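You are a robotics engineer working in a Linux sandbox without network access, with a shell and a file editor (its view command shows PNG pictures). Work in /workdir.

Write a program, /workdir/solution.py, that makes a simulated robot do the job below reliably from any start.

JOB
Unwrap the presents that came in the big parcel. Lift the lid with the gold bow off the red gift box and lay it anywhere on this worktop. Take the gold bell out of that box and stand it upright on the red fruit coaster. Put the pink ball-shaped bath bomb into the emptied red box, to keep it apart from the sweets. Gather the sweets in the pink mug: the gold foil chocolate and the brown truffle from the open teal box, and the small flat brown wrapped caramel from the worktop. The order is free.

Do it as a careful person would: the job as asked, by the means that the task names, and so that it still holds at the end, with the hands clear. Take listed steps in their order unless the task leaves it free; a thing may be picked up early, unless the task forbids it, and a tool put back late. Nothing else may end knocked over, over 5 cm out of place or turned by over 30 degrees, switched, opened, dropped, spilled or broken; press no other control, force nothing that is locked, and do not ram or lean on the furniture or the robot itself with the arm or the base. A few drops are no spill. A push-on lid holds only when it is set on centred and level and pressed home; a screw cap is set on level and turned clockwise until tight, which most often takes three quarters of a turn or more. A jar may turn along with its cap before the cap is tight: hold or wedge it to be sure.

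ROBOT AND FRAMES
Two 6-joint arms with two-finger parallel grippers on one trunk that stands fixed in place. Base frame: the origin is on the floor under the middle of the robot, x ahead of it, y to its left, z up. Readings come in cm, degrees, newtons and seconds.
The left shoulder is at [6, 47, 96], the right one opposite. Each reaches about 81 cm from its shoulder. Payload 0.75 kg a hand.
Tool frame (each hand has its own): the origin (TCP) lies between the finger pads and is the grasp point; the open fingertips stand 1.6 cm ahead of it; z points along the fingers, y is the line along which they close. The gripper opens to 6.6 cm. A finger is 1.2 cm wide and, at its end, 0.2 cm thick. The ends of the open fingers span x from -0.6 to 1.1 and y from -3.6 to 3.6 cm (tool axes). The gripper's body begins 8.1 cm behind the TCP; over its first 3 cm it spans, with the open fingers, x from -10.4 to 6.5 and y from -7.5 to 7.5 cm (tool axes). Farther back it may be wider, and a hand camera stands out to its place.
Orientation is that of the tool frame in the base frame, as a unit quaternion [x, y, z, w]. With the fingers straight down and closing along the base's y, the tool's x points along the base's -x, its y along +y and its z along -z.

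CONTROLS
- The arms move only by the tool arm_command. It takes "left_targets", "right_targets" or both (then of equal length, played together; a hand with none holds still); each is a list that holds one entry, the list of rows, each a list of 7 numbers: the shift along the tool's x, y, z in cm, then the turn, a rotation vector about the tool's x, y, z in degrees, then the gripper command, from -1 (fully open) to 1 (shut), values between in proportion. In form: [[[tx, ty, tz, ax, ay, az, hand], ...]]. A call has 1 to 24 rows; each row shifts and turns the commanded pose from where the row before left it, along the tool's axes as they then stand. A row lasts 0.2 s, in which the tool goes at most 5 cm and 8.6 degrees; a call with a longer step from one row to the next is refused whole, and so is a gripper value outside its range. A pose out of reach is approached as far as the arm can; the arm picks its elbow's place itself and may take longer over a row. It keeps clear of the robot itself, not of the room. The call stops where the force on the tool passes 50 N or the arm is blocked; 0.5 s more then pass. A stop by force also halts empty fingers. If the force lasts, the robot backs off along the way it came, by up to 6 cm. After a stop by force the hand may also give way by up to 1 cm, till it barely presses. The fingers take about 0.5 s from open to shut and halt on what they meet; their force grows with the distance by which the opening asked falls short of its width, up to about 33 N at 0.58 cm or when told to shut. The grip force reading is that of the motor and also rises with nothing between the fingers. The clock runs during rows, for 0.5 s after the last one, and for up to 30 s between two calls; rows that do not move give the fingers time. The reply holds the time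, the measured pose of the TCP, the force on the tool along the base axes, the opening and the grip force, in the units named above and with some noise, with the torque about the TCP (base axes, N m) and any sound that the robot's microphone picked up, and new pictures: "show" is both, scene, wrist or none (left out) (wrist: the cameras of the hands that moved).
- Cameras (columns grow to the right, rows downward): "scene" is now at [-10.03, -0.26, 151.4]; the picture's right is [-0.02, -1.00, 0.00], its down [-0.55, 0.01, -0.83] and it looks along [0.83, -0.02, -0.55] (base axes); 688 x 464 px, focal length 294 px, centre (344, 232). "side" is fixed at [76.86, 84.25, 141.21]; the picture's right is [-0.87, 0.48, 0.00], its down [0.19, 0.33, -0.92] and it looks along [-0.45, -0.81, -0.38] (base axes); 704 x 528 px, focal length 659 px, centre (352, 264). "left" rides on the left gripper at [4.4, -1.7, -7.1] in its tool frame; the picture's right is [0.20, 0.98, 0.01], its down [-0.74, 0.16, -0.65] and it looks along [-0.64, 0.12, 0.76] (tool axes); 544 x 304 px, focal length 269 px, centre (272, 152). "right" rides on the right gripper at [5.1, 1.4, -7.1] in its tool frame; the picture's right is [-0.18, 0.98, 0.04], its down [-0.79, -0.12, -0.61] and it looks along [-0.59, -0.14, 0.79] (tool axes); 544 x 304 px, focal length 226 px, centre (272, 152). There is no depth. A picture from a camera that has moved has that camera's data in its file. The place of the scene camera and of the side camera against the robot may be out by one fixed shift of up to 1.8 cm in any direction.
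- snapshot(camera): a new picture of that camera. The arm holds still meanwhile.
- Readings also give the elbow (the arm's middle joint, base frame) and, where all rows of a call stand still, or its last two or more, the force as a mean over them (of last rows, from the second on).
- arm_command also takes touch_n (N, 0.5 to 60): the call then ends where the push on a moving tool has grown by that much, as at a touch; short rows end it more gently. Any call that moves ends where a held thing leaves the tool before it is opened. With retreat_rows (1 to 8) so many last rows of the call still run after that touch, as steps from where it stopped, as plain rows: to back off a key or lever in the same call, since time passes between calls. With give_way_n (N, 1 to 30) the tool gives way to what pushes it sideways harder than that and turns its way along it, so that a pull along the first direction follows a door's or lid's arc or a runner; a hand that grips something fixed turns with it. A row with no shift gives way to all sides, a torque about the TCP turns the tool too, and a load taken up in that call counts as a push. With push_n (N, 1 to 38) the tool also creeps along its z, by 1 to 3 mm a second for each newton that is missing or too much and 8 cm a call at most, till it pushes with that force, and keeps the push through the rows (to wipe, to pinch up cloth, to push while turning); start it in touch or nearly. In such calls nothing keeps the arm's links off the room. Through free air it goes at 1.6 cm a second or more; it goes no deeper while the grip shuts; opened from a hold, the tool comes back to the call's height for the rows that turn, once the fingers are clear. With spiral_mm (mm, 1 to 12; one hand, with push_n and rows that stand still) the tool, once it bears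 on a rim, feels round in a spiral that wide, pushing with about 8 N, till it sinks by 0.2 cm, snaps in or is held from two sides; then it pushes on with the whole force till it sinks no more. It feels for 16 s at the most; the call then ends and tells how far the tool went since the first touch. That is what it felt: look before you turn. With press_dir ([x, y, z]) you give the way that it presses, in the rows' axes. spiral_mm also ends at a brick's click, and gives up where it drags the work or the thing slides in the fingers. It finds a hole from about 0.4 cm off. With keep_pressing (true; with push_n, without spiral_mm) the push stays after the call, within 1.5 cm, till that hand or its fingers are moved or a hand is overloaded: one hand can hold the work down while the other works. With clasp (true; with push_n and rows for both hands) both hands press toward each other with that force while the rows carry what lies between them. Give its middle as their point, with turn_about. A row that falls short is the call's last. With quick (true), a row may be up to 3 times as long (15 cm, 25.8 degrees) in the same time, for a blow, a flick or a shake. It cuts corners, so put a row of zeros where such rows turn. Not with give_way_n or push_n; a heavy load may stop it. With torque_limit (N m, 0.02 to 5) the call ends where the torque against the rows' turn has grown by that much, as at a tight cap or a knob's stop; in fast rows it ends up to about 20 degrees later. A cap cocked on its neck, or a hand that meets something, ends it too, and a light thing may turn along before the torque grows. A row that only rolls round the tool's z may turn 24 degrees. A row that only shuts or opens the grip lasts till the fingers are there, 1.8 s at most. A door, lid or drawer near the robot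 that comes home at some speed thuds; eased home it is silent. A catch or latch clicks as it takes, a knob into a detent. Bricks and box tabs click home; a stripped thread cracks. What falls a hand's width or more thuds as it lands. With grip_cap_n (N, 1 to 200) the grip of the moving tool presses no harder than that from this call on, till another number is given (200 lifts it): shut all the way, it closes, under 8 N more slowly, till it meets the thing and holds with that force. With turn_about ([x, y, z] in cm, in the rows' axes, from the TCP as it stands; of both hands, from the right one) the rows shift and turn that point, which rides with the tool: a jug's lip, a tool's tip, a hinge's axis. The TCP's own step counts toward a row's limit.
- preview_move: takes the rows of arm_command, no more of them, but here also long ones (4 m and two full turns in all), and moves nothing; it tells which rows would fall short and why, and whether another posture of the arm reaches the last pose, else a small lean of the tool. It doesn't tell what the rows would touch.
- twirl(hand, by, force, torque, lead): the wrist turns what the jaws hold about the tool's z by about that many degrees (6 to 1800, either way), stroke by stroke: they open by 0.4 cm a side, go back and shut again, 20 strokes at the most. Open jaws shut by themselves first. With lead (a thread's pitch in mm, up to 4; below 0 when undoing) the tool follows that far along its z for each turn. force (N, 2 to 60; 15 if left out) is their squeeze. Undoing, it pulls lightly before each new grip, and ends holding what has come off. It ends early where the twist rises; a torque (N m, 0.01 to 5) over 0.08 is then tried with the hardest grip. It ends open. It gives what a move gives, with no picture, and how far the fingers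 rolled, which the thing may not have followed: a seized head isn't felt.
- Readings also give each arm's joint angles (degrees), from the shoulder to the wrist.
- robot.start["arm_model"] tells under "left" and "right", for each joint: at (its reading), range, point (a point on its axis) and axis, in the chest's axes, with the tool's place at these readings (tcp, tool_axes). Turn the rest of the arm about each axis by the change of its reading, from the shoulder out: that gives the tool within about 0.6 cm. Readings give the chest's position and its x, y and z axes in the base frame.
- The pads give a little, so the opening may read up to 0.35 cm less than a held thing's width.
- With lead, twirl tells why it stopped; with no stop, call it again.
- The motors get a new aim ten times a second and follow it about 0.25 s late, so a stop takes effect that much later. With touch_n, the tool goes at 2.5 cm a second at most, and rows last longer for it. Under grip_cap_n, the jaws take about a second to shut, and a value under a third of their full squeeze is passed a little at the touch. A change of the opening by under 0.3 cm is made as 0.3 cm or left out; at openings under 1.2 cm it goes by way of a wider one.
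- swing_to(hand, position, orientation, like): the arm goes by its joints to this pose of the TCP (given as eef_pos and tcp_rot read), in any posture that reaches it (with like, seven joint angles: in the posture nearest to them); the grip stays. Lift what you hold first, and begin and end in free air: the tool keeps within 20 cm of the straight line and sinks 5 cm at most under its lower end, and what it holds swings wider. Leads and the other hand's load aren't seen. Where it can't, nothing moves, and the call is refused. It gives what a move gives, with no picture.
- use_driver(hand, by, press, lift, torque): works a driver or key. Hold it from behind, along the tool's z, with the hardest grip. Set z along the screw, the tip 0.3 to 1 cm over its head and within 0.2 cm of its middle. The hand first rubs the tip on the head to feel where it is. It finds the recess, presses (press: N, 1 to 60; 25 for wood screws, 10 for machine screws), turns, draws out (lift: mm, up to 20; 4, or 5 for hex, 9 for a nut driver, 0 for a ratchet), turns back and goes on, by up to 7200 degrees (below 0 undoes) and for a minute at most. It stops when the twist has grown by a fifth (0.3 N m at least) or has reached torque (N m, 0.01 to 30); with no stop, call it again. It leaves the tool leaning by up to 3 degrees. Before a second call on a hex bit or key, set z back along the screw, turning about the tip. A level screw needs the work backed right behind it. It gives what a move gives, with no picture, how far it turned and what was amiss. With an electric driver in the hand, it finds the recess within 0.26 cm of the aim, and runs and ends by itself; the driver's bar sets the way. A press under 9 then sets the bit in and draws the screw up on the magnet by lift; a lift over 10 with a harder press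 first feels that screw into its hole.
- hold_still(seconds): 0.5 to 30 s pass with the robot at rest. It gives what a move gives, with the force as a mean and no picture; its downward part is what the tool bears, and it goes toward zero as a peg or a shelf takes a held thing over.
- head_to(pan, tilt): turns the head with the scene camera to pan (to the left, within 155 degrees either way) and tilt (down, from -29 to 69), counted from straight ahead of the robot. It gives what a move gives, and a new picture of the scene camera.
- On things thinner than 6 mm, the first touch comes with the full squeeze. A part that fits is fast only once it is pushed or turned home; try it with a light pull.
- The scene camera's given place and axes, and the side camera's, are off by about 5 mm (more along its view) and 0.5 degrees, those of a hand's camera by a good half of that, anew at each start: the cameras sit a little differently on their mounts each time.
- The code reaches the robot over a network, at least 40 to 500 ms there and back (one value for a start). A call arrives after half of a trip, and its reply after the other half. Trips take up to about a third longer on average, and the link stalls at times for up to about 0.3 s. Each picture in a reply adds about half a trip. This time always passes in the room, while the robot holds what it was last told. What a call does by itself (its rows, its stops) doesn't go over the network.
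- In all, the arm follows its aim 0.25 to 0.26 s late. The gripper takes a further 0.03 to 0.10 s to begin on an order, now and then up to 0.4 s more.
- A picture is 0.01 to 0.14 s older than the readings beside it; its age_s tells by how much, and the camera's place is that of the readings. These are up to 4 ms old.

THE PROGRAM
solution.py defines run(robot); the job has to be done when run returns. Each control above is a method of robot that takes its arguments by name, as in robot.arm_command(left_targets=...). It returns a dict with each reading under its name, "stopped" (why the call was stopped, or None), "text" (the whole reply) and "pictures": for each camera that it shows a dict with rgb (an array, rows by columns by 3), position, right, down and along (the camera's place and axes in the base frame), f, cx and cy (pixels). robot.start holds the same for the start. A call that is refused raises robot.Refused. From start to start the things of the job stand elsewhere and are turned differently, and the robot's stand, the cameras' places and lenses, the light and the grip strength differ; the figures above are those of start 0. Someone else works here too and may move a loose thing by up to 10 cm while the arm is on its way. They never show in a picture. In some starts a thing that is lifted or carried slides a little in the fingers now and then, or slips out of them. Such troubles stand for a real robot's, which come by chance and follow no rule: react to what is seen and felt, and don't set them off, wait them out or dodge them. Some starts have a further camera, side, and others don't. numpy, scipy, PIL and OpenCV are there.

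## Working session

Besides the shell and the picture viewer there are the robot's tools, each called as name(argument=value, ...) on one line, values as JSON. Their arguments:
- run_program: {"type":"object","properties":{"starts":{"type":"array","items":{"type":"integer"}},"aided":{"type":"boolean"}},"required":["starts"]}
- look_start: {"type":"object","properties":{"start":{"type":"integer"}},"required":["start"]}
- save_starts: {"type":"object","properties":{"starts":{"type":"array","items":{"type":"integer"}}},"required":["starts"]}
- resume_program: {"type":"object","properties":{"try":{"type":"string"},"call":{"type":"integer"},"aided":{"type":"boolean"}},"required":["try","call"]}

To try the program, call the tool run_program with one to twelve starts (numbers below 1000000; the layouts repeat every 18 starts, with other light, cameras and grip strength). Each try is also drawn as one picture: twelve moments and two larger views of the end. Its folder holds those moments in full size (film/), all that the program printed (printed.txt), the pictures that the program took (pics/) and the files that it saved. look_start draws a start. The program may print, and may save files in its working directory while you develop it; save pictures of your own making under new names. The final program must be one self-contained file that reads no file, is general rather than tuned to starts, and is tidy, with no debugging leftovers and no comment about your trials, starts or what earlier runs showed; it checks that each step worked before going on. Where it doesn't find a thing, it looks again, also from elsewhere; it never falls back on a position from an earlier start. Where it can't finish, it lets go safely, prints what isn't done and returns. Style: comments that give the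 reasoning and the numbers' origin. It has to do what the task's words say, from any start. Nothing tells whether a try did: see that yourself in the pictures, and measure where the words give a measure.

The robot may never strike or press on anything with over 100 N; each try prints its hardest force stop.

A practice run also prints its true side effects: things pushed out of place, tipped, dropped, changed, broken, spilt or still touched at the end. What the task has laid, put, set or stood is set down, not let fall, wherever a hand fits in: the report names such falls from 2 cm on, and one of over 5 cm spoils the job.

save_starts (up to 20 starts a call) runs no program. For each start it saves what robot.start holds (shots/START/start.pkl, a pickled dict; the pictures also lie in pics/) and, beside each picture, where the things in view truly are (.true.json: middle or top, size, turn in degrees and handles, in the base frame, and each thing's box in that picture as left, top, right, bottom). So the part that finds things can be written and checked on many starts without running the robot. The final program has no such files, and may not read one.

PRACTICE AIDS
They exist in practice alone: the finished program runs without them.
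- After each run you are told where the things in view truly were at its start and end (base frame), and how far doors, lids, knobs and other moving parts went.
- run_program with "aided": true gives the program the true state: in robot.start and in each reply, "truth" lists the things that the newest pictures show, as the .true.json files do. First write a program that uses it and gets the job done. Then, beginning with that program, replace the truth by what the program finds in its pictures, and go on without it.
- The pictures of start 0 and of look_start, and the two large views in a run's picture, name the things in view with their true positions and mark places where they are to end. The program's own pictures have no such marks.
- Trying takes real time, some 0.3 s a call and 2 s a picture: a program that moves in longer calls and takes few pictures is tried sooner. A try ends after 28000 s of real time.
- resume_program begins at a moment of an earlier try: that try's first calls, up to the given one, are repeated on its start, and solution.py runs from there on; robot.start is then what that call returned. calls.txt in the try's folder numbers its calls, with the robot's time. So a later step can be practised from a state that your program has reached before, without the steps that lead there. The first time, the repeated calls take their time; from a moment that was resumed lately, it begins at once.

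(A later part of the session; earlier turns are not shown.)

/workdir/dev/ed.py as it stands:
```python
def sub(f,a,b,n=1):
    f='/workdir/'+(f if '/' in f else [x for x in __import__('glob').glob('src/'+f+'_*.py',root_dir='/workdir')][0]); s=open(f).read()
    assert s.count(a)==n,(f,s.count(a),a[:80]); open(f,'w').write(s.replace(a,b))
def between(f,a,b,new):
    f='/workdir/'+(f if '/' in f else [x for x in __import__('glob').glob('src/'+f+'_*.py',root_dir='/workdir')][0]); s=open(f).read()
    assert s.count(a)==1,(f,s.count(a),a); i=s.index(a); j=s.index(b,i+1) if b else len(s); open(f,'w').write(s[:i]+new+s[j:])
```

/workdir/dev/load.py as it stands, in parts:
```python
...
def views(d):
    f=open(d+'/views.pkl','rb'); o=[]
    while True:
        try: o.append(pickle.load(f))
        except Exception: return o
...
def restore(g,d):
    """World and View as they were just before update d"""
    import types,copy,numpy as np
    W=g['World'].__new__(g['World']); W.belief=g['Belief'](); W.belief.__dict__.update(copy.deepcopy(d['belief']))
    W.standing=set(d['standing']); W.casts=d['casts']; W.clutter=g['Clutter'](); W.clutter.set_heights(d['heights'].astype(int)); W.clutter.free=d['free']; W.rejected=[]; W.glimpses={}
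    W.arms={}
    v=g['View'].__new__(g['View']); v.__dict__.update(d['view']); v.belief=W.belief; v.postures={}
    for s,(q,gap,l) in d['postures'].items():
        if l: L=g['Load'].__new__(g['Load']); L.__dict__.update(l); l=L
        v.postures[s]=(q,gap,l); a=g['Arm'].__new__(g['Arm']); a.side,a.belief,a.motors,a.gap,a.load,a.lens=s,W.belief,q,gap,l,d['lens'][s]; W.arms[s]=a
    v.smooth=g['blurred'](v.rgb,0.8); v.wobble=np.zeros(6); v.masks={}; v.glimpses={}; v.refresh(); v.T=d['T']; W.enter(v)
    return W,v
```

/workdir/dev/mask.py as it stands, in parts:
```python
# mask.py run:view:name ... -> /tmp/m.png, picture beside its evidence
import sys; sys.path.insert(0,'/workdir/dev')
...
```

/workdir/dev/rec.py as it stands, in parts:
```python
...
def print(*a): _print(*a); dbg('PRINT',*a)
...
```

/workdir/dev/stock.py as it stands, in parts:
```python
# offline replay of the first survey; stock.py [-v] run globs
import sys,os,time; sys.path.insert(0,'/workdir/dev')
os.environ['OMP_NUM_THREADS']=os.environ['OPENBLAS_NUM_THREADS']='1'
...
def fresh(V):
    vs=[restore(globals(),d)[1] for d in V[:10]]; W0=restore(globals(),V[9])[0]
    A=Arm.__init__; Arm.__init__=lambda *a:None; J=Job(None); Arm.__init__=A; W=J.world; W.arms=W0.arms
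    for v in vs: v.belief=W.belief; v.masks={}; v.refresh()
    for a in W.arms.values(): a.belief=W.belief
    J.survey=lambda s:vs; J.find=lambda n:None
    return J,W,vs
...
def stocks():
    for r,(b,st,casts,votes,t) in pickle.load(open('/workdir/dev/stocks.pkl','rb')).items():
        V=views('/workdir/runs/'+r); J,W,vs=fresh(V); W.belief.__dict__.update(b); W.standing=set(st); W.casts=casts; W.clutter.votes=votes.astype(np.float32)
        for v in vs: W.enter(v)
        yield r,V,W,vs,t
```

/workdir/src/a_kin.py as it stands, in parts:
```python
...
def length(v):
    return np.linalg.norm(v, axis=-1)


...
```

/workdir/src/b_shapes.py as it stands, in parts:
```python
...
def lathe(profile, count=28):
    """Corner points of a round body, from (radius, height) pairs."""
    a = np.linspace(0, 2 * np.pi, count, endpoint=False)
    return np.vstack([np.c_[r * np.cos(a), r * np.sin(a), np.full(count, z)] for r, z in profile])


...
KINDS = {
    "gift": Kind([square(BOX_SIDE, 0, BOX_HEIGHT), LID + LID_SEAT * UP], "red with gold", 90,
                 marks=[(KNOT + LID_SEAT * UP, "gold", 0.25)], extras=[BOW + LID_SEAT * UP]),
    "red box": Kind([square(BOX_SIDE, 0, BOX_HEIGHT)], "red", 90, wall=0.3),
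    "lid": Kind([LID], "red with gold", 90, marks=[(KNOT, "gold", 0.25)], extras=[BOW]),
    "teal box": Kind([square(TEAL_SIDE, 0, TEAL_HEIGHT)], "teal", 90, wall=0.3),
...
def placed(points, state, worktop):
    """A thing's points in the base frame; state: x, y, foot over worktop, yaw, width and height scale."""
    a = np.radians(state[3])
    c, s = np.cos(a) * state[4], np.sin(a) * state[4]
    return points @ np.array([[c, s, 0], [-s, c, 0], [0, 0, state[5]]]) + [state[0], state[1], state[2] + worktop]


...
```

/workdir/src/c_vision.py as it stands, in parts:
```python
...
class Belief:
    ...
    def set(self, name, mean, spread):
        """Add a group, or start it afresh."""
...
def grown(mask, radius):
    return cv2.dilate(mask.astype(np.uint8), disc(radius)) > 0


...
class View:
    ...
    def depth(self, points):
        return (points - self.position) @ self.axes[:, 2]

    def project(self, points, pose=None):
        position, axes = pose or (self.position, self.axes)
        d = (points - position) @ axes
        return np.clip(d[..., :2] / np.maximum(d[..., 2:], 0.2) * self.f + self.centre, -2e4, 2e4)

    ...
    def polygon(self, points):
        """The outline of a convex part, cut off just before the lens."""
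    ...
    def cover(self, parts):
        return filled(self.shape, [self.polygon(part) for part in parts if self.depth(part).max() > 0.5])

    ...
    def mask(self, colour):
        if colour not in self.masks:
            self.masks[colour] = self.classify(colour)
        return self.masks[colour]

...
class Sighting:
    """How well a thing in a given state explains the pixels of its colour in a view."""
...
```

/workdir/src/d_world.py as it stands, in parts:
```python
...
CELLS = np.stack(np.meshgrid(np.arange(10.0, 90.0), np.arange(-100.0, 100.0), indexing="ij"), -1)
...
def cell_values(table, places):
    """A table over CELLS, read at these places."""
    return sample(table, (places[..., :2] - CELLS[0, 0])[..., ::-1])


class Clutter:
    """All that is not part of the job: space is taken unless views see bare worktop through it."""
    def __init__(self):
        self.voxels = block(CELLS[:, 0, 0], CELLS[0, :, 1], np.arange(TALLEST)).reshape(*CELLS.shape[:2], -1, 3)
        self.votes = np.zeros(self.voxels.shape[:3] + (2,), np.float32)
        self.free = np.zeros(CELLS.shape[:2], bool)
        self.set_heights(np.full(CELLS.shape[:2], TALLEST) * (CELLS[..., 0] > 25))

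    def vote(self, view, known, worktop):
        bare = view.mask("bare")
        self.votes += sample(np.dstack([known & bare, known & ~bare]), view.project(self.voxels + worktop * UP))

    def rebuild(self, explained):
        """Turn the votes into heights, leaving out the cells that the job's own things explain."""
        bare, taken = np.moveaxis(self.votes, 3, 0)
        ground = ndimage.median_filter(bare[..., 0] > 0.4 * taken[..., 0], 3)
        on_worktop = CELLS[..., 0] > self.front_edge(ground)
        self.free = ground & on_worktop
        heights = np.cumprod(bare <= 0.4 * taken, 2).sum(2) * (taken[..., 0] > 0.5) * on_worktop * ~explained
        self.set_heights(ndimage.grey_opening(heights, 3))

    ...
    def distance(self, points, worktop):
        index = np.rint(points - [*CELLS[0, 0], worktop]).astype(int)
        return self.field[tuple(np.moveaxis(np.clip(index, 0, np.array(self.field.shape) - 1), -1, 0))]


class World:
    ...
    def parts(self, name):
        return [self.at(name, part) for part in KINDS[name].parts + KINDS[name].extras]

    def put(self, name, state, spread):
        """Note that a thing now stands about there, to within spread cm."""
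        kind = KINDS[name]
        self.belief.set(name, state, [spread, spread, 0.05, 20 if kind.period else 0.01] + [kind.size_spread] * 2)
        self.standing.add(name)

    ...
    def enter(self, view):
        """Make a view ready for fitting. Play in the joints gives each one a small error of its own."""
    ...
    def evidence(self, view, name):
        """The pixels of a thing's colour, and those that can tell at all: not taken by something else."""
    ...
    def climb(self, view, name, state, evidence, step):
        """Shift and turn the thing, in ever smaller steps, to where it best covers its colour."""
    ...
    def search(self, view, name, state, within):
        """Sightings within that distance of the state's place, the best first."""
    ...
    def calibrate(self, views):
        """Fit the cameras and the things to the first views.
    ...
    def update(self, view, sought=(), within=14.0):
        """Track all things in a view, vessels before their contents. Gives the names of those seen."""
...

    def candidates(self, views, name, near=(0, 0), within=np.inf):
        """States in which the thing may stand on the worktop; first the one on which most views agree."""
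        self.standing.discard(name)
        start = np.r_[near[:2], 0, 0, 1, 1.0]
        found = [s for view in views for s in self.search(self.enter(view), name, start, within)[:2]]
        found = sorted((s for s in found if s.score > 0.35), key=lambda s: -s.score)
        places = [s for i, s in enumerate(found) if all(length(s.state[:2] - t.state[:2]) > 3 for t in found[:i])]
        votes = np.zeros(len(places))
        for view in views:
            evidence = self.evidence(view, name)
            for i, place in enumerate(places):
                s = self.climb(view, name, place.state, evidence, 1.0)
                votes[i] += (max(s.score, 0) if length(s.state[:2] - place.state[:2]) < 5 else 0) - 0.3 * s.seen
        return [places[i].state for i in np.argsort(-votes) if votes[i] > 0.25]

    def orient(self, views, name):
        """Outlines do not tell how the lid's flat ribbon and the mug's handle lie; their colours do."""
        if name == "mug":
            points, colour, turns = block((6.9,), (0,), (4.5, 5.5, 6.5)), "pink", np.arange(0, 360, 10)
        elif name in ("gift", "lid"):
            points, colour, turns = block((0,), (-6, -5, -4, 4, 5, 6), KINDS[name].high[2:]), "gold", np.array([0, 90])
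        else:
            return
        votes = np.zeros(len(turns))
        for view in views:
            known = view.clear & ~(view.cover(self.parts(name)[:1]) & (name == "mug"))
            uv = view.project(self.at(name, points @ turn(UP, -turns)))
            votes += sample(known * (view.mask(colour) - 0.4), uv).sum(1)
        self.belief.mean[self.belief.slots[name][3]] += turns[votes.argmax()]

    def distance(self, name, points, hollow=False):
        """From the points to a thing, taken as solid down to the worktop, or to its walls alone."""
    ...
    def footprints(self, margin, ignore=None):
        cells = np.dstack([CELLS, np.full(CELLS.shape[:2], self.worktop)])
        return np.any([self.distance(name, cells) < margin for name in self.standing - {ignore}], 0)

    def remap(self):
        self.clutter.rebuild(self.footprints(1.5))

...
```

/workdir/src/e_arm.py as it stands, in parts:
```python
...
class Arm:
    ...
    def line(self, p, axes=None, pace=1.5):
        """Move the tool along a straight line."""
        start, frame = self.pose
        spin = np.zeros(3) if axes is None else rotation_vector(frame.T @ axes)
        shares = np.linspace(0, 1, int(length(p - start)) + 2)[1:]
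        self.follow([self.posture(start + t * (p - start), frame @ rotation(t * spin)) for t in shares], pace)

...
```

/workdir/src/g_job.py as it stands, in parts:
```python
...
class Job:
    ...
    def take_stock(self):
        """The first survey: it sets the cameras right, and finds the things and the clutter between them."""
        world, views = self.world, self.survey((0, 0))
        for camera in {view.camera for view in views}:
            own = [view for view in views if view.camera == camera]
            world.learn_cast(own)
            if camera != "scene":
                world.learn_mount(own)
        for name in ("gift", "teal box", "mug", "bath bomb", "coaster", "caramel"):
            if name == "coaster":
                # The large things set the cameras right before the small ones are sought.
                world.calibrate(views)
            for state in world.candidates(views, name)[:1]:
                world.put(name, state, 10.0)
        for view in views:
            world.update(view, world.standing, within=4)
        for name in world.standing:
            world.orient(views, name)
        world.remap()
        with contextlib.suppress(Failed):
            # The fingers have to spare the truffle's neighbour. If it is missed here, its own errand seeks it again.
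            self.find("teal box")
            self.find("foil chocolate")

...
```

```bash
cd /workdir && cat > /tmp/cc.py <<'E'
import sys; sys.path.insert(0,'/workdir/dev')
from stock import *
rows=[]
for r,V,W,vs,t in stocks():
    if r[:3] in('013','014'): continue
    row=[]
    W.standing.discard('caramel')
    for v in vs:
        W.enter(v); p=np.r_[t,W.worktop+.9]; uv=v.project(p)
        if v.depth(p)<3 or not(0<uv[0]<v.shape[1] and 0<uv[1]<v.shape[0]) or not v.clear[int(uv[1]),int(uv[0])]: continue
        s=v.f/v.depth(p); k=130/(16*s); M=np.array([[k,0,65-k*uv[0]],[0,k,50-k*uv[1]]])
        im=cv2.warpAffine(v.rgb[...,::-1],M,(130,100),flags=cv2.INTER_CUBIC); m=cv2.warpAffine(v.mask('mottled').astype(np.uint8),M,(130,100))
        cs,_=cv2.findContours(m,cv2.RETR_LIST,cv2.CHAIN_APPROX_SIMPLE); cv2.drawContours(im,cs,-1,(0,255,0),1)
        f=W.search(v,'caramel',np.r_[t,0,0,1,1],4)
        cv2.putText(im,f'{r[9:]} {f[0].score:.2f} {f[0].seen:.1f}' if f else r[9:],(1,10),0,.38,(0,255,255)); row.append(im)
    row=(row+[np.zeros((100,130,3),np.uint8)]*6)[:6]; rows.append(np.hstack(row))
cv2.imwrite('/tmp/m.png',np.hstack([np.vstack(rows[:9]),np.vstack(rows[9:])]))
E
time python /tmp/cc.py
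```

```text
real	1m14.591s
user	1m12.328s
sys	0m2.139s
```

View /tmp/m.png

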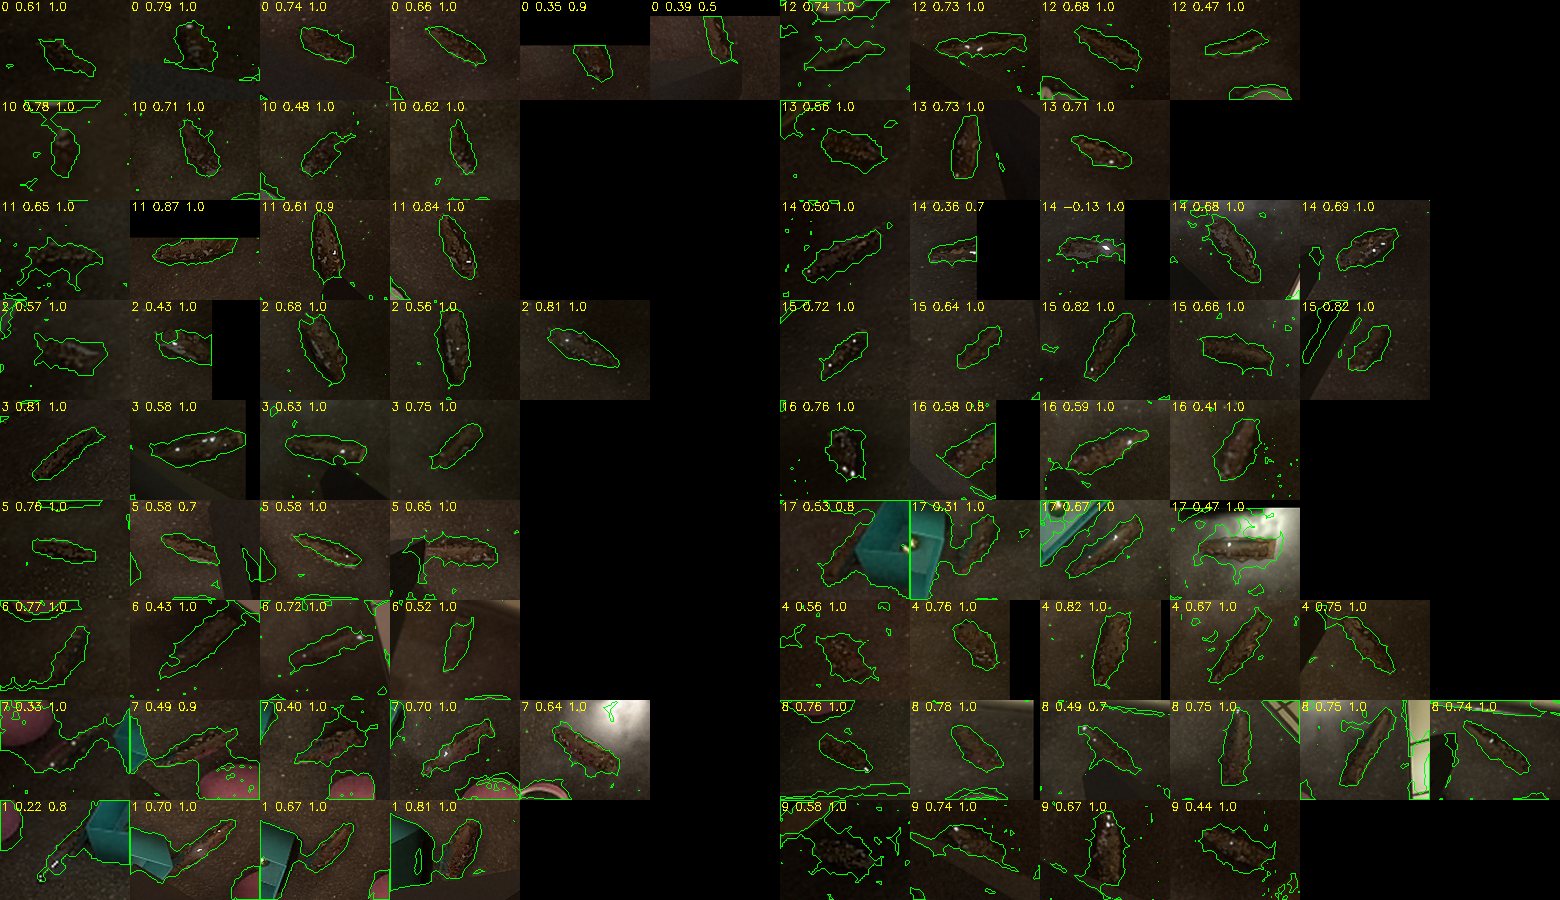

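```bash
cd /workdir && cat > /tmp/cd.py <<'E'
import sys; sys.path.insert(0,'/workdir/dev')
from stock import *
import multiprocessing as mp
D=pickle.load(open('/workdir/dev/stocks.pkl','rb'))
def get(r):
    b,st,casts,votes,t=D[r]
    V=views('/workdir/runs/'+r); J,W,vs=fresh(V); W.belief.__dict__.update(b); W.standing=set(st); W.casts=casts; W.clutter.votes=votes.astype(np.float32)
    for v in vs: W.enter(v)
    return V,W,vs,t
def one(r):
    V,W,vs,t=get(r); name='caramel'
    W.standing.discard(name); start=np.r_[0,0,0,0,1,1.]
    found=[s for v in vs for s in W.search(W.enter(v),name,start,np.inf)[:4]]
    found=sorted((s for s in found if s.score>.35),key=lambda s:-s.score)
    places=[s for i,s in enumerate(found) if all(length(s.state[:2]-u.state[:2])>3 for u in found[:i])]
    out=[]
    for p in places:
        L=[]
        for v in vs:
            W.enter(v); ev=W.evidence(v,name); s=W.climb(v,name,p.state,ev,1.0); s0=Sighting(v,KINDS[name],p.state,W.worktop,ev)
            if s0.seen>.1: L.append((s.score,s0.score,s.seen,length(s.state[:2]-p.state[:2]),s.state[3]-p.state[3]))
        L=np.array(L); out.append(((np.maximum(L[:,0],0)*(L[:,3]<5)-.3*L[:,2]).sum(),(L[:,1]-.2*L[:,2]).sum(),p.state,L))
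    out.sort(key=lambda o:-o[0])
    return r,t,out
if __name__=='__main__':
    R=[r for r in D if r[:3] not in('013','014')]
    res=mp.Pool().map(one,R); pickle.dump(res,open('/tmp/cd.pkl','wb'))
    for r,t,out in res:
        print(r[9:],len(out),' | '.join(('*' if length(o[2][:2]-t)<3 else '')+f'{o[0]:.1f} {o[1]:.1f} n{len(o[3])} ({o[2][0]:.0f},{o[2][1]:.0f})' for i,o in enumerate(out) if i<4 or length(o[2][:2]-t)<3))
E
time python /tmp/cd.py
```

```text
0 15 *2.2 1.8 n6 (43,35) | 1.0 0.4 n3 (82,70) | 0.7 -0.1 n3 (59,-16) | 0.3 -2.2 n5 (77,-15)
10 11 *1.4 1.4 n5 (56,50) | 0.4 -1.6 n6 (48,68) | 0.3 -0.9 n2 (72,-77) | 0.0 -0.3 n2 (66,92)
11 14 *2.3 1.6 n6 (42,51) | 0.5 0.1 n4 (52,-6) | 0.4 0.3 n4 (32,71) | 0.2 -0.2 n3 (24,-73)
2 12 *1.7 1.5 n5 (37,46) | 0.3 -0.6 n3 (55,60) | 0.3 -0.5 n3 (76,51) | 0.2 -0.5 n3 (81,53)
3 12 *1.8 1.8 n4 (40,49) | 0.3 -1.1 n3 (48,68) | 0.2 -0.7 n3 (61,72) | 0.0 -0.5 n3 (73,-83)
5 11 *1.6 1.8 n5 (52,19) | 0.5 0.3 n3 (84,83) | 0.5 0.1 n2 (58,85) | 0.4 0.1 n2 (71,84)
6 17 *1.5 0.7 n6 (42,45) | 0.8 -1.7 n6 (61,0) | 0.5 -0.0 n5 (57,-8) | 0.5 -1.4 n3 (77,77)
7 13 *1.5 1.1 n6 (42,36) | 0.4 0.5 n1 (47,83) | 0.2 -1.5 n5 (81,-13) | 0.2 0.0 n4 (39,61)
1 18 1.3 -0.8 n4 (75,75) | *1.2 1.2 n4 (36,28) | 0.6 0.6 n5 (76,2) | 0.6 -1.1 n8 (84,36)
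12 13 *1.5 1.6 n4 (56,57) | 0.7 -1.1 n3 (87,59) | 0.6 -0.2 n3 (87,62) | 0.5 -0.7 n4 (57,74)
13 12 *1.3 1.0 n4 (50,58) | 0.5 -2.2 n5 (71,3) | 0.2 0.3 n1 (12,-43) | 0.2 0.1 n2 (41,-91)
14 16 *1.6 1.8 n6 (34,44) | 0.6 -1.5 n6 (81,20) | 0.4 -1.9 n5 (57,50) | 0.4 -1.2 n3 (81,79)
15 15 *2.4 2.3 n5 (50,40) | 0.4 -0.6 n4 (79,75) | 0.2 -0.3 n4 (68,48) | 0.1 -0.5 n4 (64,-7)
16 10 *1.2 1.2 n4 (37,44) | 0.4 0.2 n3 (80,41) | 0.0 -1.2 n3 (60,62) | 0.0 -1.6 n3 (16,-36)
17 18 1.4 -0.5 n8 (84,42) | *1.3 1.3 n5 (40,35) | 0.9 -0.2 n3 (78,83) | 0.4 0.1 n3 (36,84)
4 15 *2.4 2.5 n6 (33,43) | 0.5 -1.2 n5 (60,48) | 0.5 -0.9 n4 (54,-5) | 0.2 -0.8 n3 (55,11)
8 16 *2.6 3.0 n6 (33,42) | 1.0 0.4 n5 (84,49) | 0.6 -0.3 n3 (79,81) | 0.4 0.2 n5 (61,2)
9 10 1.3 -0.0 n5 (84,40) | *1.1 1.0 n4 (34,56) | 0.2 -1.7 n4 (60,66) | 0.2 -0.2 n4 (79,54)
real	1m5.363s
user	2m5.546s
sys	0m2.549s
```

```bash
cd /workdir && cat > /tmp/ce.py <<'E'
import sys; sys.path.insert(0,'/tmp')
from cd import *
res={r:(t,o) for r,t,o in pickle.load(open('/tmp/cd.pkl','rb'))}
def one(r):
    V,W,vs,t=get(r); name='caramel'; kind=KINDS[name]
    W.standing.discard(name); W.remap(); ev=[W.evidence(W.enter(v),name) for v in vs]; out=[]
    fp=W.footprints(1.0)
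    for o in res[r][1]:
        st=o[2]; act=[(v,e) for v,e in zip(vs,ev) if Sighting(v,kind,st,W.worktop,e).seen>.1]
        f=lambda st:sum((lambda s:s.score-.2*s.seen)(Sighting(v,kind,st,W.worktop,e)) for v,e in act)
        best=f(st); step=.5; moves=np.eye(6)[[0,1,3]]*[1,1,1,9,1,1]
        while step>.2:
            c=[st+sg*step*m for m in moves for sg in(-1,1)]; sc=[f(x) for x in c]
            if max(sc)>best+1e-3: best=max(sc); st=c[int(np.argmax(sc))]
            else: step/=2
        W.put(name,st,1); d=W.distance(name,np.dstack([CELLS,np.full(CELLS.shape[:2],W.worktop)])); W.standing.discard(name)
        ring=(d>1)&(d<3.5)&~fp
        out.append((best,W.clutter.free[ring].mean(),st))
    out.sort(key=lambda o:-o[0]); return r,t,out
if __name__=='__main__':
  for r,t,out in mp.Pool().map(one,list(res)):
    print(r[9:],len(out),' | '.join(('*' if length(o[2][:2]-t)<3 else '')+f'{o[0]:.1f} f{o[1]:.2f} ({o[2][0]:.0f},{o[2][1]:.0f})' for i,o in enumerate(out) if i<4 or length(o[2][:2]-t)<3))
E
time python /tmp/ce.py 2>&1 | grep -v -i warn
```

```text
0 15 *2.5 f1.00 (43,36) | 0.4 f0.58 (82,70) | 0.2 f0.63 (37,-59) | 0.1 f0.65 (59,-16)
10 11 *1.4 f1.00 (56,50) | -0.3 f0.52 (66,92) | -0.4 f0.69 (73,-77) | -0.4 f0.36 (67,-6)
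11 14 *1.9 f1.00 (42,51) | 0.4 f0.63 (52,-6) | 0.4 f0.47 (32,71) | 0.3 f0.50 (82,48)
2 12 *1.7 f0.99 (37,46) | -0.0 f0.76 (75,51) | -0.2 f0.60 (82,54) | -0.5 f0.86 (54,60)
3 12 *2.0 f1.00 (40,49) | -0.0 f0.69 (62,72) | -0.1 f0.83 (48,64) | -0.5 f0.65 (73,-83)
5 11 *1.9 f0.98 (52,19) | 0.5 f0.61 (84,83) | 0.5 f0.44 (73,84) | 0.2 f0.00 (64,93)
6 17 *0.8 f0.77 (42,45) | 0.2 f0.68 (60,64) | 0.2 f0.37 (59,16) | 0.2 f0.20 (35,-94)
7 13 *1.6 f1.00 (42,36) | 0.5 f0.36 (47,83) | 0.1 f0.38 (39,61) | -0.3 f0.34 (54,-15)
1 18 *1.3 f0.94 (36,28) | 0.7 f0.72 (76,2) | 0.4 f0.21 (76,77) | 0.3 f0.00 (16,8)
12 13 *1.6 f0.95 (56,57) | 0.4 f0.64 (63,6) | 0.4 f0.63 (87,61) | 0.3 f0.00 (11,-43)
13 12 *1.3 f1.00 (50,58) | 0.3 f0.00 (12,-43) | 0.1 f0.16 (41,-91) | 0.0 f0.67 (64,2)
14 16 *1.8 f0.96 (34,44) | 0.2 f0.35 (23,-5) | 0.2 f0.48 (43,98) | 0.0 f0.68 (38,67)
15 15 *2.6 f1.00 (51,40) | 0.1 f0.55 (66,-7) | -0.3 f0.60 (68,48) | -0.4 f0.15 (79,75)
16 10 *1.3 f0.95 (37,44) | 0.4 f0.72 (80,41) | -0.5 f0.00 (15,-36) | -1.0 f0.48 (79,36)
17 18 *1.3 f0.90 (40,35) | 0.3 f0.45 (36,83) | 0.3 f0.47 (40,67) | 0.2 f0.00 (20,-77)
4 15 *2.5 f1.00 (33,43) | 0.2 f0.48 (80,48) | 0.2 f0.12 (40,71) | 0.1 f0.11 (74,82)
8 16 *3.0 f0.84 (33,42) | 0.6 f0.77 (40,73) | 0.5 f0.63 (62,2) | 0.4 f0.70 (84,50)
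9 10 *1.0 f0.92 (34,56) | 0.1 f0.23 (29,81) | 0.0 f0.07 (62,66) | -0.0 f0.34 (78,54)
real	0m36.771s
user	1m9.602s
sys	0m2.546s
```

```bash
cd /workdir && ls /tmp/cd.py /tmp/ce.py /tmp/cd.pkl dev/stocks.pkl && cat dev/ed.py && diff -rq src bak/018 | head
```

```text
/tmp/cd.pkl
/tmp/cd.py
/tmp/ce.py
dev/stocks.pkl
def sub(f,a,b,n=1):
    f='/workdir/'+(f if '/' in f else [x for x in __import__('glob').glob('src/'+f+'_*.py',root_dir='/workdir')][0]); s=open(f).read()
    assert s.count(a)==n,(f,s.count(a),a[:80]); open(f,'w').write(s.replace(a,b))
def between(f,a,b,new):
    f='/workdir/'+(f if '/' in f else [x for x in __import__('glob').glob('src/'+f+'_*.py',root_dir='/workdir')][0]); s=open(f).read()
    assert s.count(a)==1,(f,s.count(a),a); i=s.index(a); j=s.index(b,i+1) if b else len(s); open(f,'w').write(s[:i]+new+s[j:])
Files src/c_vision.py and bak/018/c_vision.py differ
Files src/d_world.py and bak/018/d_world.py differ
Files src/g_job.py and bak/018/g_job.py differ
Only in bak/018: rec.py
```

```bash
cd /workdir && PYTHONPATH=dev python - <<'E'
from ed import *
between('d','    def candidates(','    def orient(','''    def candidates(self, views, name, near=(0, 0), within=np.inf):
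        """States in which the thing may stand on the worktop; first the one on which most views agree."""
        self.standing.discard(name)
        start, ragged = np.r_[near[:2], 0, 0, 1, 1.0], KINDS[name].ragged
        states = [s.state for view in map(self.enter, views)
                  for s in self.search(view, name, start, within)[:4 if ragged else 2] if s.score > 0.35]
        votes = np.zeros(len(states))
        for view in views:
            evidence = self.evidence(view, name)
            for i, state in enumerate(states):
                # Many an edge looks mottled, but only what lies flat is at the very same place in all views.
                s = self.climb(view, name, state, evidence, 0.0 if ragged else 1.0)
                votes[i] += (max(s.score, 0) if length(s.state[:2] - state[:2]) < 5 else 0) - 0.3 * s.seen
        for i, state in enumerate(states if ragged else ()):
            # It also has bare worktop all around it.
            around = placed(lathe([(1, 0)]) * (KINDS[name].high + 2.5), state, self.worktop)
            votes[i] += 3 * (cell_values(self.clutter.open, around).mean() - 0.8)
        chosen = []
        for i in np.argsort(-votes):
            if votes[i] > 0.25 and all(length((states[i] - state)[:2]) > 3 for state in chosen):
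                chosen.append(states[i])
        return chosen

''')
sub('d','''        self.free = np.zeros(CELLS.shape[:2], bool)
''','''        self.free = self.open = np.zeros(CELLS.shape[:2], bool)  # bare cells; and those with no clutter
''')
sub('d','''        self.free = ground & on_worktop
''','''        self.free = ground & on_worktop
        self.open = self.free | explained
''')
sub('g','''        for name in ("gift", "teal box", "mug", "bath bomb", "coaster", "caramel"):
            if name == "coaster":
                # The large things set the cameras right before the small ones are sought.
                world.calibrate(views)
            for state in world.candidates(views, name)[:1]:
                world.put(name, state, 10.0)
        for view in views:
            world.update(view, world.standing, within=4)
        for name in world.standing:
            world.orient(views, name)
        world.remap()
''','''        # The large things set the cameras right before the small ones are sought.
        world.discover(views, "gift", "teal box", "mug", "bath bomb")
        world.calibrate(views)
        world.discover(views, "coaster")
        for view in views:
            world.update(view, world.standing, within=4)
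        for name in world.standing:
            world.orient(views, name)
        world.remap()
        world.discover(views, "caramel")
''')
sub('d','''    def orient(''','''    def discover(self, views, *names):
        """Note each thing at its likeliest place, if it has one."""
        for name in names:
            for state in self.candidates(views, name)[:1]:
                self.put(name, state, 10.0)

    def orient(''')
E
sed -i "s/W.clutter.free=d\['free'\];/W.clutter.free=W.clutter.open=d['free'];/" dev/load.py
cat > /tmp/cf.py <<'E'
import sys; sys.path.insert(0,'/tmp')
from cd import *
import stock
def one(r):
    V,W,vs,t=get(r); W.standing.discard('caramel'); W.remap(); o=[]
    a=np.argsort
    def tr(f,e,arg):
        if f.f_code.co_name!='candidates': return None
        def l(f,e,arg):
            if e=='return': o.append((f.f_locals['states'],f.f_locals['votes']))
            return l
        return l
    sys.settrace(tr); c=W.candidates(vs,'caramel'); sys.settrace(None)
    st,v=o[0]; st=np.array(st); true=length(st[:,:2]-t)<4
    return f'{r} n{len(c)} true {v[true].max():.2f} false {v[~true].max():.2f} {st[~true][v[~true].argmax(),:2]}'
if __name__=='__main__': print('\n'.join(mp.Pool().map(one,list(D))))
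E
time python /tmp/cf.py
```

```text
013_start0 n1 true 2.38 false 0.25 [41.  60.6]
013_start1 n1 true 1.81 false 0.06 [76.8  1.5]
013_start2 n1 true 1.88 false -0.01 [54.6 60. ]
013_start3 n1 true 2.12 false -0.53 [ 72.6 -82. ]
013_start5 n1 true 1.92 false -0.04 [68.2 37.4]
013_start6 n1 true 0.05 false 0.25 [53.2 73.1]
014_start0 n1 true 2.44 false 0.14 [41.  60.8]
015_start0 n1 true 2.28 false 0.12 [40.9 60.6]
015_start10 n1 true 1.59 false -0.10 [48.  68.4]
015_start11 n1 true 1.87 false -0.81 [52.4 -5.6]
015_start2 n1 true 1.64 false -0.04 [54.8 60. ]
015_start3 n1 true 2.04 false -0.52 [47.8 67.6]
015_start5 n1 true 2.06 false -0.14 [52.  33.2]
015_start6 n2 true 0.27 false 0.27 [52.6 72.7]
015_start7 n1 true 1.28 false -0.66 [58.4 57.6]
018_start1 n1 true 1.42 false -0.01 [76.2  2.3]
018_start12 n1 true 1.75 false -0.45 [69.6 59. ]
018_start13 n1 true 1.28 false -0.56 [54.8 71. ]
018_start14 n1 true 1.89 false -0.44 [37.6 66.6]
018_start15 n1 true 2.77 false -1.00 [67.7 48.2]
018_start16 n1 true 1.51 false -0.15 [80.4 40.8]
018_start17 n1 true 1.31 false -0.81 [84.2 41.8]
018_start4 n1 true 2.58 false -0.41 [66.6 47. ]
018_start8 n1 true 2.70 false 0.10 [39.8 73. ]
018_start9 n1 true 1.00 false -0.94 [84.  39.6]
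real	1m7.315s
user	2m2.754s
sys	0m4.337s
```

```bash
cd /workdir && cat > /tmp/cg.py <<'E'
import sys; sys.path.insert(0,'/tmp')
from cd import *
V,W,vs,t=get(sys.argv[1]); st=W.belief['caramel'].copy(); W.standing.discard('caramel'); W.remap(); ims=[]
for v in vs:
    W.enter(v); s=Sighting(v,KINDS['caramel'],st,W.worktop,W.evidence(v,'caramel'))
    if s.seen>.05:
        im=np.clip(v.rgb[...,::-1].astype(float)**.7*255**.3,0,255).astype(np.uint8).copy()
        cs,_=cv2.findContours(v.mask('mottled').astype(np.uint8),cv2.RETR_LIST,cv2.CHAIN_APPROX_SIMPLE); cv2.drawContours(im,cs,-1,(0,160,0),1)
        cv2.polylines(im,[v.polygon(placed(KINDS['caramel'].parts[0],st,W.worktop)).astype(np.int32)],True,(0,0,255),1)
        im=cv2.resize(im,(544,304)); cv2.putText(im,f'{s.score:.2f} {s.fill:.2f} {s.seen:.2f}',(5,15),0,.5,(0,255,255)); ims.append(im)
m=np.dstack([W.clutter.open*120+W.clutter.free*100]*3).astype(np.uint8); m[...,2]=np.maximum(m[...,2],W.clutter.heights*10); m=cv2.resize(m[:76,64:],(544,304),interpolation=0); cv2.circle(m,(int((st[1]+100-64+.5)*4),int((st[0]-10+.5)*4)),3,(0,255,0),-1)
ims=(ims+[m[::-1,::-1]]+[m*0]*9)[:9]
cv2.imwrite('/tmp/m.png',np.vstack([np.hstack(ims[i:i+3]) for i in(0,3,6)]))
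E
python /tmp/cg.py 013_start6
```

```text
(no output)
```

View /tmp/m.png

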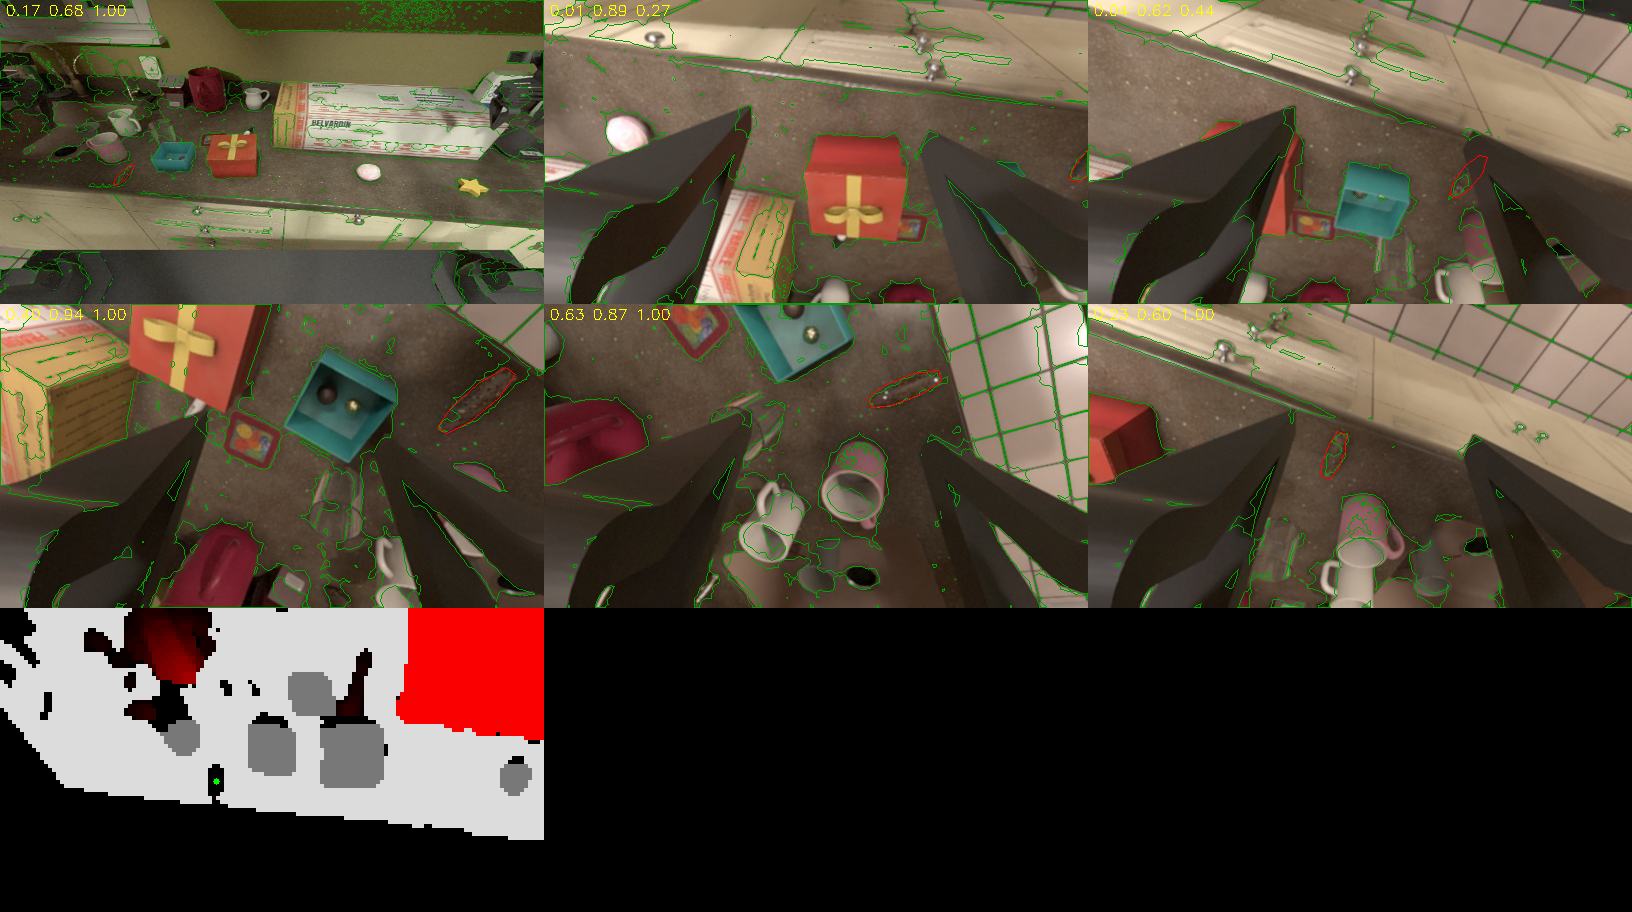

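```bash
cd /workdir && PYTHONPATH=dev python - <<'E'
from ed import *
sub('d','''        self.free = self.open = np.zeros(CELLS.shape[:2], bool)  # bare cells; and those with no clutter
''','''        self.free = np.zeros(CELLS.shape[:2], bool)
        self.open = np.zeros(CELLS.shape[:2])  # 0 under clutter, 1 on the rest of the worktop, between these beyond it
''')
sub('d','''        self.open = self.free | explained
''','''        self.open = np.where(on_worktop, ground | explained, 0.6)
''')
sub('d','''votes[i] += (max(s.score, 0) if length(s.state[:2] - state[:2]) < 5 else 0) - 0.3 * s.seen''','''votes[i] += max(s.score if length(s.state[:2] - state[:2]) < 5 else -1, -0.2 * s.seen) - 0.2 * s.seen''')
E
time python /tmp/cf.py; ls shots | head -30 | tr '\n' ' '; python - <<'E'
import json,glob
for s in range(18):
    f=glob.glob(f'/workdir/shots/{s}/pics/*.true.json'); T={}
    for x in f:
        d=json.load(open(x)); d=d if isinstance(d,list) else d.get('things',d)
        for t in d:
            if 'centre' in t: T[(t['name'],round(t['centre'][0]),round(t['centre'][1]))]=t
    print(s,'; '.join(f"{k[0]} {k[1]},{k[2]} h{t['size'][2]:.0f}" for k,t in T.items() if 'size' in t and 20<k[1]<72 and abs(k[2])<75 and k[0] not in('box lid','foil chocolate','chocolate truffle','bell ornament')))
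E
```

```text
013_start0 n1 true 2.87 false 0.19 [41.  60.6]
013_start1 n2 true 2.20 false 0.55 [76.8  1.5]
013_start2 n1 true 2.37 false -0.03 [54.6 60. ]
013_start3 n1 true 2.52 false -0.52 [62.4 70.8]
013_start5 n1 true 2.31 false 0.01 [68.2 37.4]
013_start6 n1 true 0.84 false 0.15 [53.2 73.1]
014_start0 n1 true 2.94 false 0.07 [41.  60.8]
015_start0 n1 true 2.79 false 0.04 [40.9 60.6]
015_start10 n1 true 2.03 false -0.21 [48.  68.4]
015_start11 n1 true 2.33 false -0.02 [ 23.6 -72.6]
015_start2 n1 true 2.13 false -0.13 [76.2 50.6]
015_start3 n1 true 2.43 false -0.62 [47.8 67.6]
015_start5 n1 true 2.46 false -0.27 [52.  33.2]
015_start6 n1 true 1.13 false 0.17 [52.6 72.7]
015_start7 n1 true 1.84 false -0.71 [58.4 57.6]
018_start1 n2 true 1.81 false 0.46 [76.2  2.3]
018_start12 n1 true 2.15 false -0.35 [69.6 59. ]
018_start13 n1 true 1.63 false -0.40 [63.8  2.2]
018_start14 n1 true 2.38 false -0.15 [23.  -4.9]
018_start15 n1 true 3.27 false -0.83 [67.7 48.2]
018_start16 n1 true 1.88 false 0.03 [80.4 40.8]
018_start17 n1 true 1.72 false -0.24 [84.2 41.8]
018_start4 n1 true 3.12 false -0.37 [66.6 47. ]
018_start8 n2 true 3.45 false 0.30 [39.8 73. ]
018_start9 n1 true 1.38 false -0.64 [84.  39.6]
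0 1 10 11 12 13 14 15 16 17 18 19 2 20 21 22 23 24 25 26 27 28 29 3 30 31 32 33 34 35 0 fruit coaster 62,4 h0; wrapped caramel 44,36 h2; mug 55,24 h10; bath bomb 44,-38 h6; gift box 46,-4 h10; front packing tape 57,-25 h0; mug 61,39 h10; gift box 44,13 h6
1 fruit coaster 64,26 h0; wrapped caramel 36,27 h2; mug 39,38 h10; bath bomb 44,-32 h6; gift box 44,0 h10; tumbler 44,-60 h10; gift box 39,18 h6; wooden star 50,-71 h2; front packing tape 58,-19 h0
2 fruit coaster 60,14 h0; wrapped caramel 38,46 h2; mug 55,28 h10; bath bomb 30,-35 h5; gift box 40,3 h10; gift box 40,21 h6; wooden star 39,-68 h2; front packing tape 53,-17 h0; big parcel 69,-47 h17; marker pen 58,3 h12
3 fruit coaster 69,30 h0; wrapped caramel 41,49 h2; mug 57,44 h10; bath bomb 54,-20 h6; gift box 52,13 h10; lid 52,-44 h2; cocoa tin 52,-44 h13; gift box 48,31 h6; wooden star 55,-58 h2
4 
5 fruit coaster 67,-6 h0; wrapped caramel 52,19 h2; mug 54,6 h10; bath bomb 37,-66 h6; gift box 44,-22 h10; front packing tape 52,-43 h0; top packing tape 68,-44 h0; gift box 45,-3 h6; marker pen 61,-24 h12
6 fruit coaster 64,22 h0; wrapped caramel 42,46 h2; mug 53,55 h10; bath bomb 42,-29 h5; gift box 47,12 h10; wooden star 36,-58 h2; gift box 49,31 h6; teaspoon 35,-72 h1; big parcel 69,-40 h17
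7 fruit coaster 66,15 h0; wrapped caramel 42,36 h2; mug 47,45 h10; bath bomb 29,-28 h6; gift box 42,5 h10; gift box 43,22 h6; wooden star 32,-67 h2; lid 64,32 h1; big parcel 64,-49 h17; front packing tape 52,-18 h0; juice carton 64,32 h23; marker pen 60,2 h12
8 fruit coaster 67,35 h0; wrapped caramel 33,42 h2; mug 43,51 h10; bath bomb 47,-24 h6; gift box 48,13 h10; tumbler 51,-47 h9; gift box 43,30 h6; wooden star 51,-57 h2
9 fruit coaster 61,19 h0; wrapped caramel 35,56 h2; mug 54,33 h10; bath bomb 29,-30 h6; gift box 41,8 h10; gift box 39,28 h6; wooden star 35,-62 h2; big parcel 66,-42 h17; marker pen 58,8 h12; front packing tape 52,-12 h0
10 
11 fruit coaster 60,20 h0; wrapped caramel 43,51 h2; mug 50,34 h10; bath bomb 35,-22 h6; gift box 42,10 h10; gift box 40,27 h6; wooden star 38,-61 h2; big parcel 68,-41 h17; tumbler 34,64 h9; marker pen 59,9 h12; tumbler 66,36 h9; mug 58,53 h10
12 fruit coaster 64,29 h0; wrapped caramel 57,57 h2; mug 64,40 h10; bath bomb 36,-24 h6; gift box 50,18 h10; wooden star 41,-52 h2; gift box 49,36 h6; teaspoon 40,-66 h1
13 
14 fruit coaster 57,17 h0; wrapped caramel 33,44 h2; mug 53,30 h10; bath bomb 42,-25 h6; gift box 41,9 h10; wooden star 39,-60 h2; gift box 39,28 h6; lid 47,54 h1; big parcel 64,-43 h17; juice carton 47,54 h23; marker pen 57,7 h12; front packing tape 51,-12 h0
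15 fruit coaster 65,19 h0; wrapped caramel 50,39 h2; mug 69,32 h10; bath bomb 45,-36 h6; gift box 52,5 h10; wooden star 43,-65 h2; gift box 52,23 h6
16 fruit coaster 53,16 h0; wrapped caramel 37,45 h2; mug 55,30 h10; bath bomb 45,-29 h5; gift box 39,4 h10; gift box 38,21 h6; wooden star 36,-68 h2; big parcel 66,-47 h17; front packing tape 51,-17 h0; marker pen 57,3 h12
17 fruit coaster 66,24 h0; wrapped caramel 41,35 h2; mug 55,37 h10; bath bomb 33,-26 h6; gift box 44,8 h10; lid 48,-53 h2; cocoa tin 48,-53 h13; gift box 40,25 h6; wooden star 41,-63 h2; marker pen 60,8 h12; big parcel 70,-41 h17
real	1m3.199s
user	1m56.682s
sys	0m3.884s
```

```bash
cd /workdir && cp /tmp/cd.py dev/cd.py && cat > dev/clut.py <<'E'
# clutter map after the survey, drawn over the scene view; clut.py run names
import sys; sys.path.insert(0,'/workdir/dev')
from cd import *
def one(r):
    V,W,vs,t=get(r); W.clutter=Clutter()
    for v in vs:
        W.enter(v); things=v.cover([p for n in W.standing for p in W.parts(n)]); W.clutter.vote(v,v.clear&~grown(things,4),W.worktop)
    W.remap(); v=W.enter(vs[0]); k=2
    im=np.clip(v.rgb[...,::-1].astype(float)**.7*255**.3,0,255).astype(np.uint8); im=cv2.resize(im,None,fx=k,fy=k,interpolation=cv2.INTER_CUBIC)
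    for lo,col in((1,(0,200,0)),(5,(0,0,255))):
        m=np.zeros(im.shape[:2],np.uint8)
        for ij in np.argwhere((W.clutter.heights>=lo)&(CELLS[...,0]<72)):
            c=CELLS[tuple(ij)]; a,b=v.project(np.array([[*c,W.worktop],[*c,W.worktop+W.clutter.heights[tuple(ij)]]]))*k
            cv2.line(m,tuple(a.astype(int)),tuple(b.astype(int)),1,7)
        cv2.drawContours(im,cv2.findContours(m,cv2.RETR_EXTERNAL,cv2.CHAIN_APPROX_SIMPLE)[0],-1,col,1)
    x0=int(os.environ.get('X0',60)); im=im[250:570,x0:x0+760].copy(); cv2.putText(im,r,(5,15),0,.5,(0,255,255)); return im
if __name__=='__main__':
    ims=mp.Pool().map(one,sys.argv[1:]); ims+=[ims[0]*0]*(len(ims)%2)
    cv2.imwrite('/tmp/m.png',np.vstack([np.hstack(ims[i:i+2]) for i in range(0,len(ims),2)]))
E
python dev/clut.py 015_start6 015_start11 015_start10 018_start4 018_start13 018_start12 018_start15 015_start5
```

```text
(no output)
```

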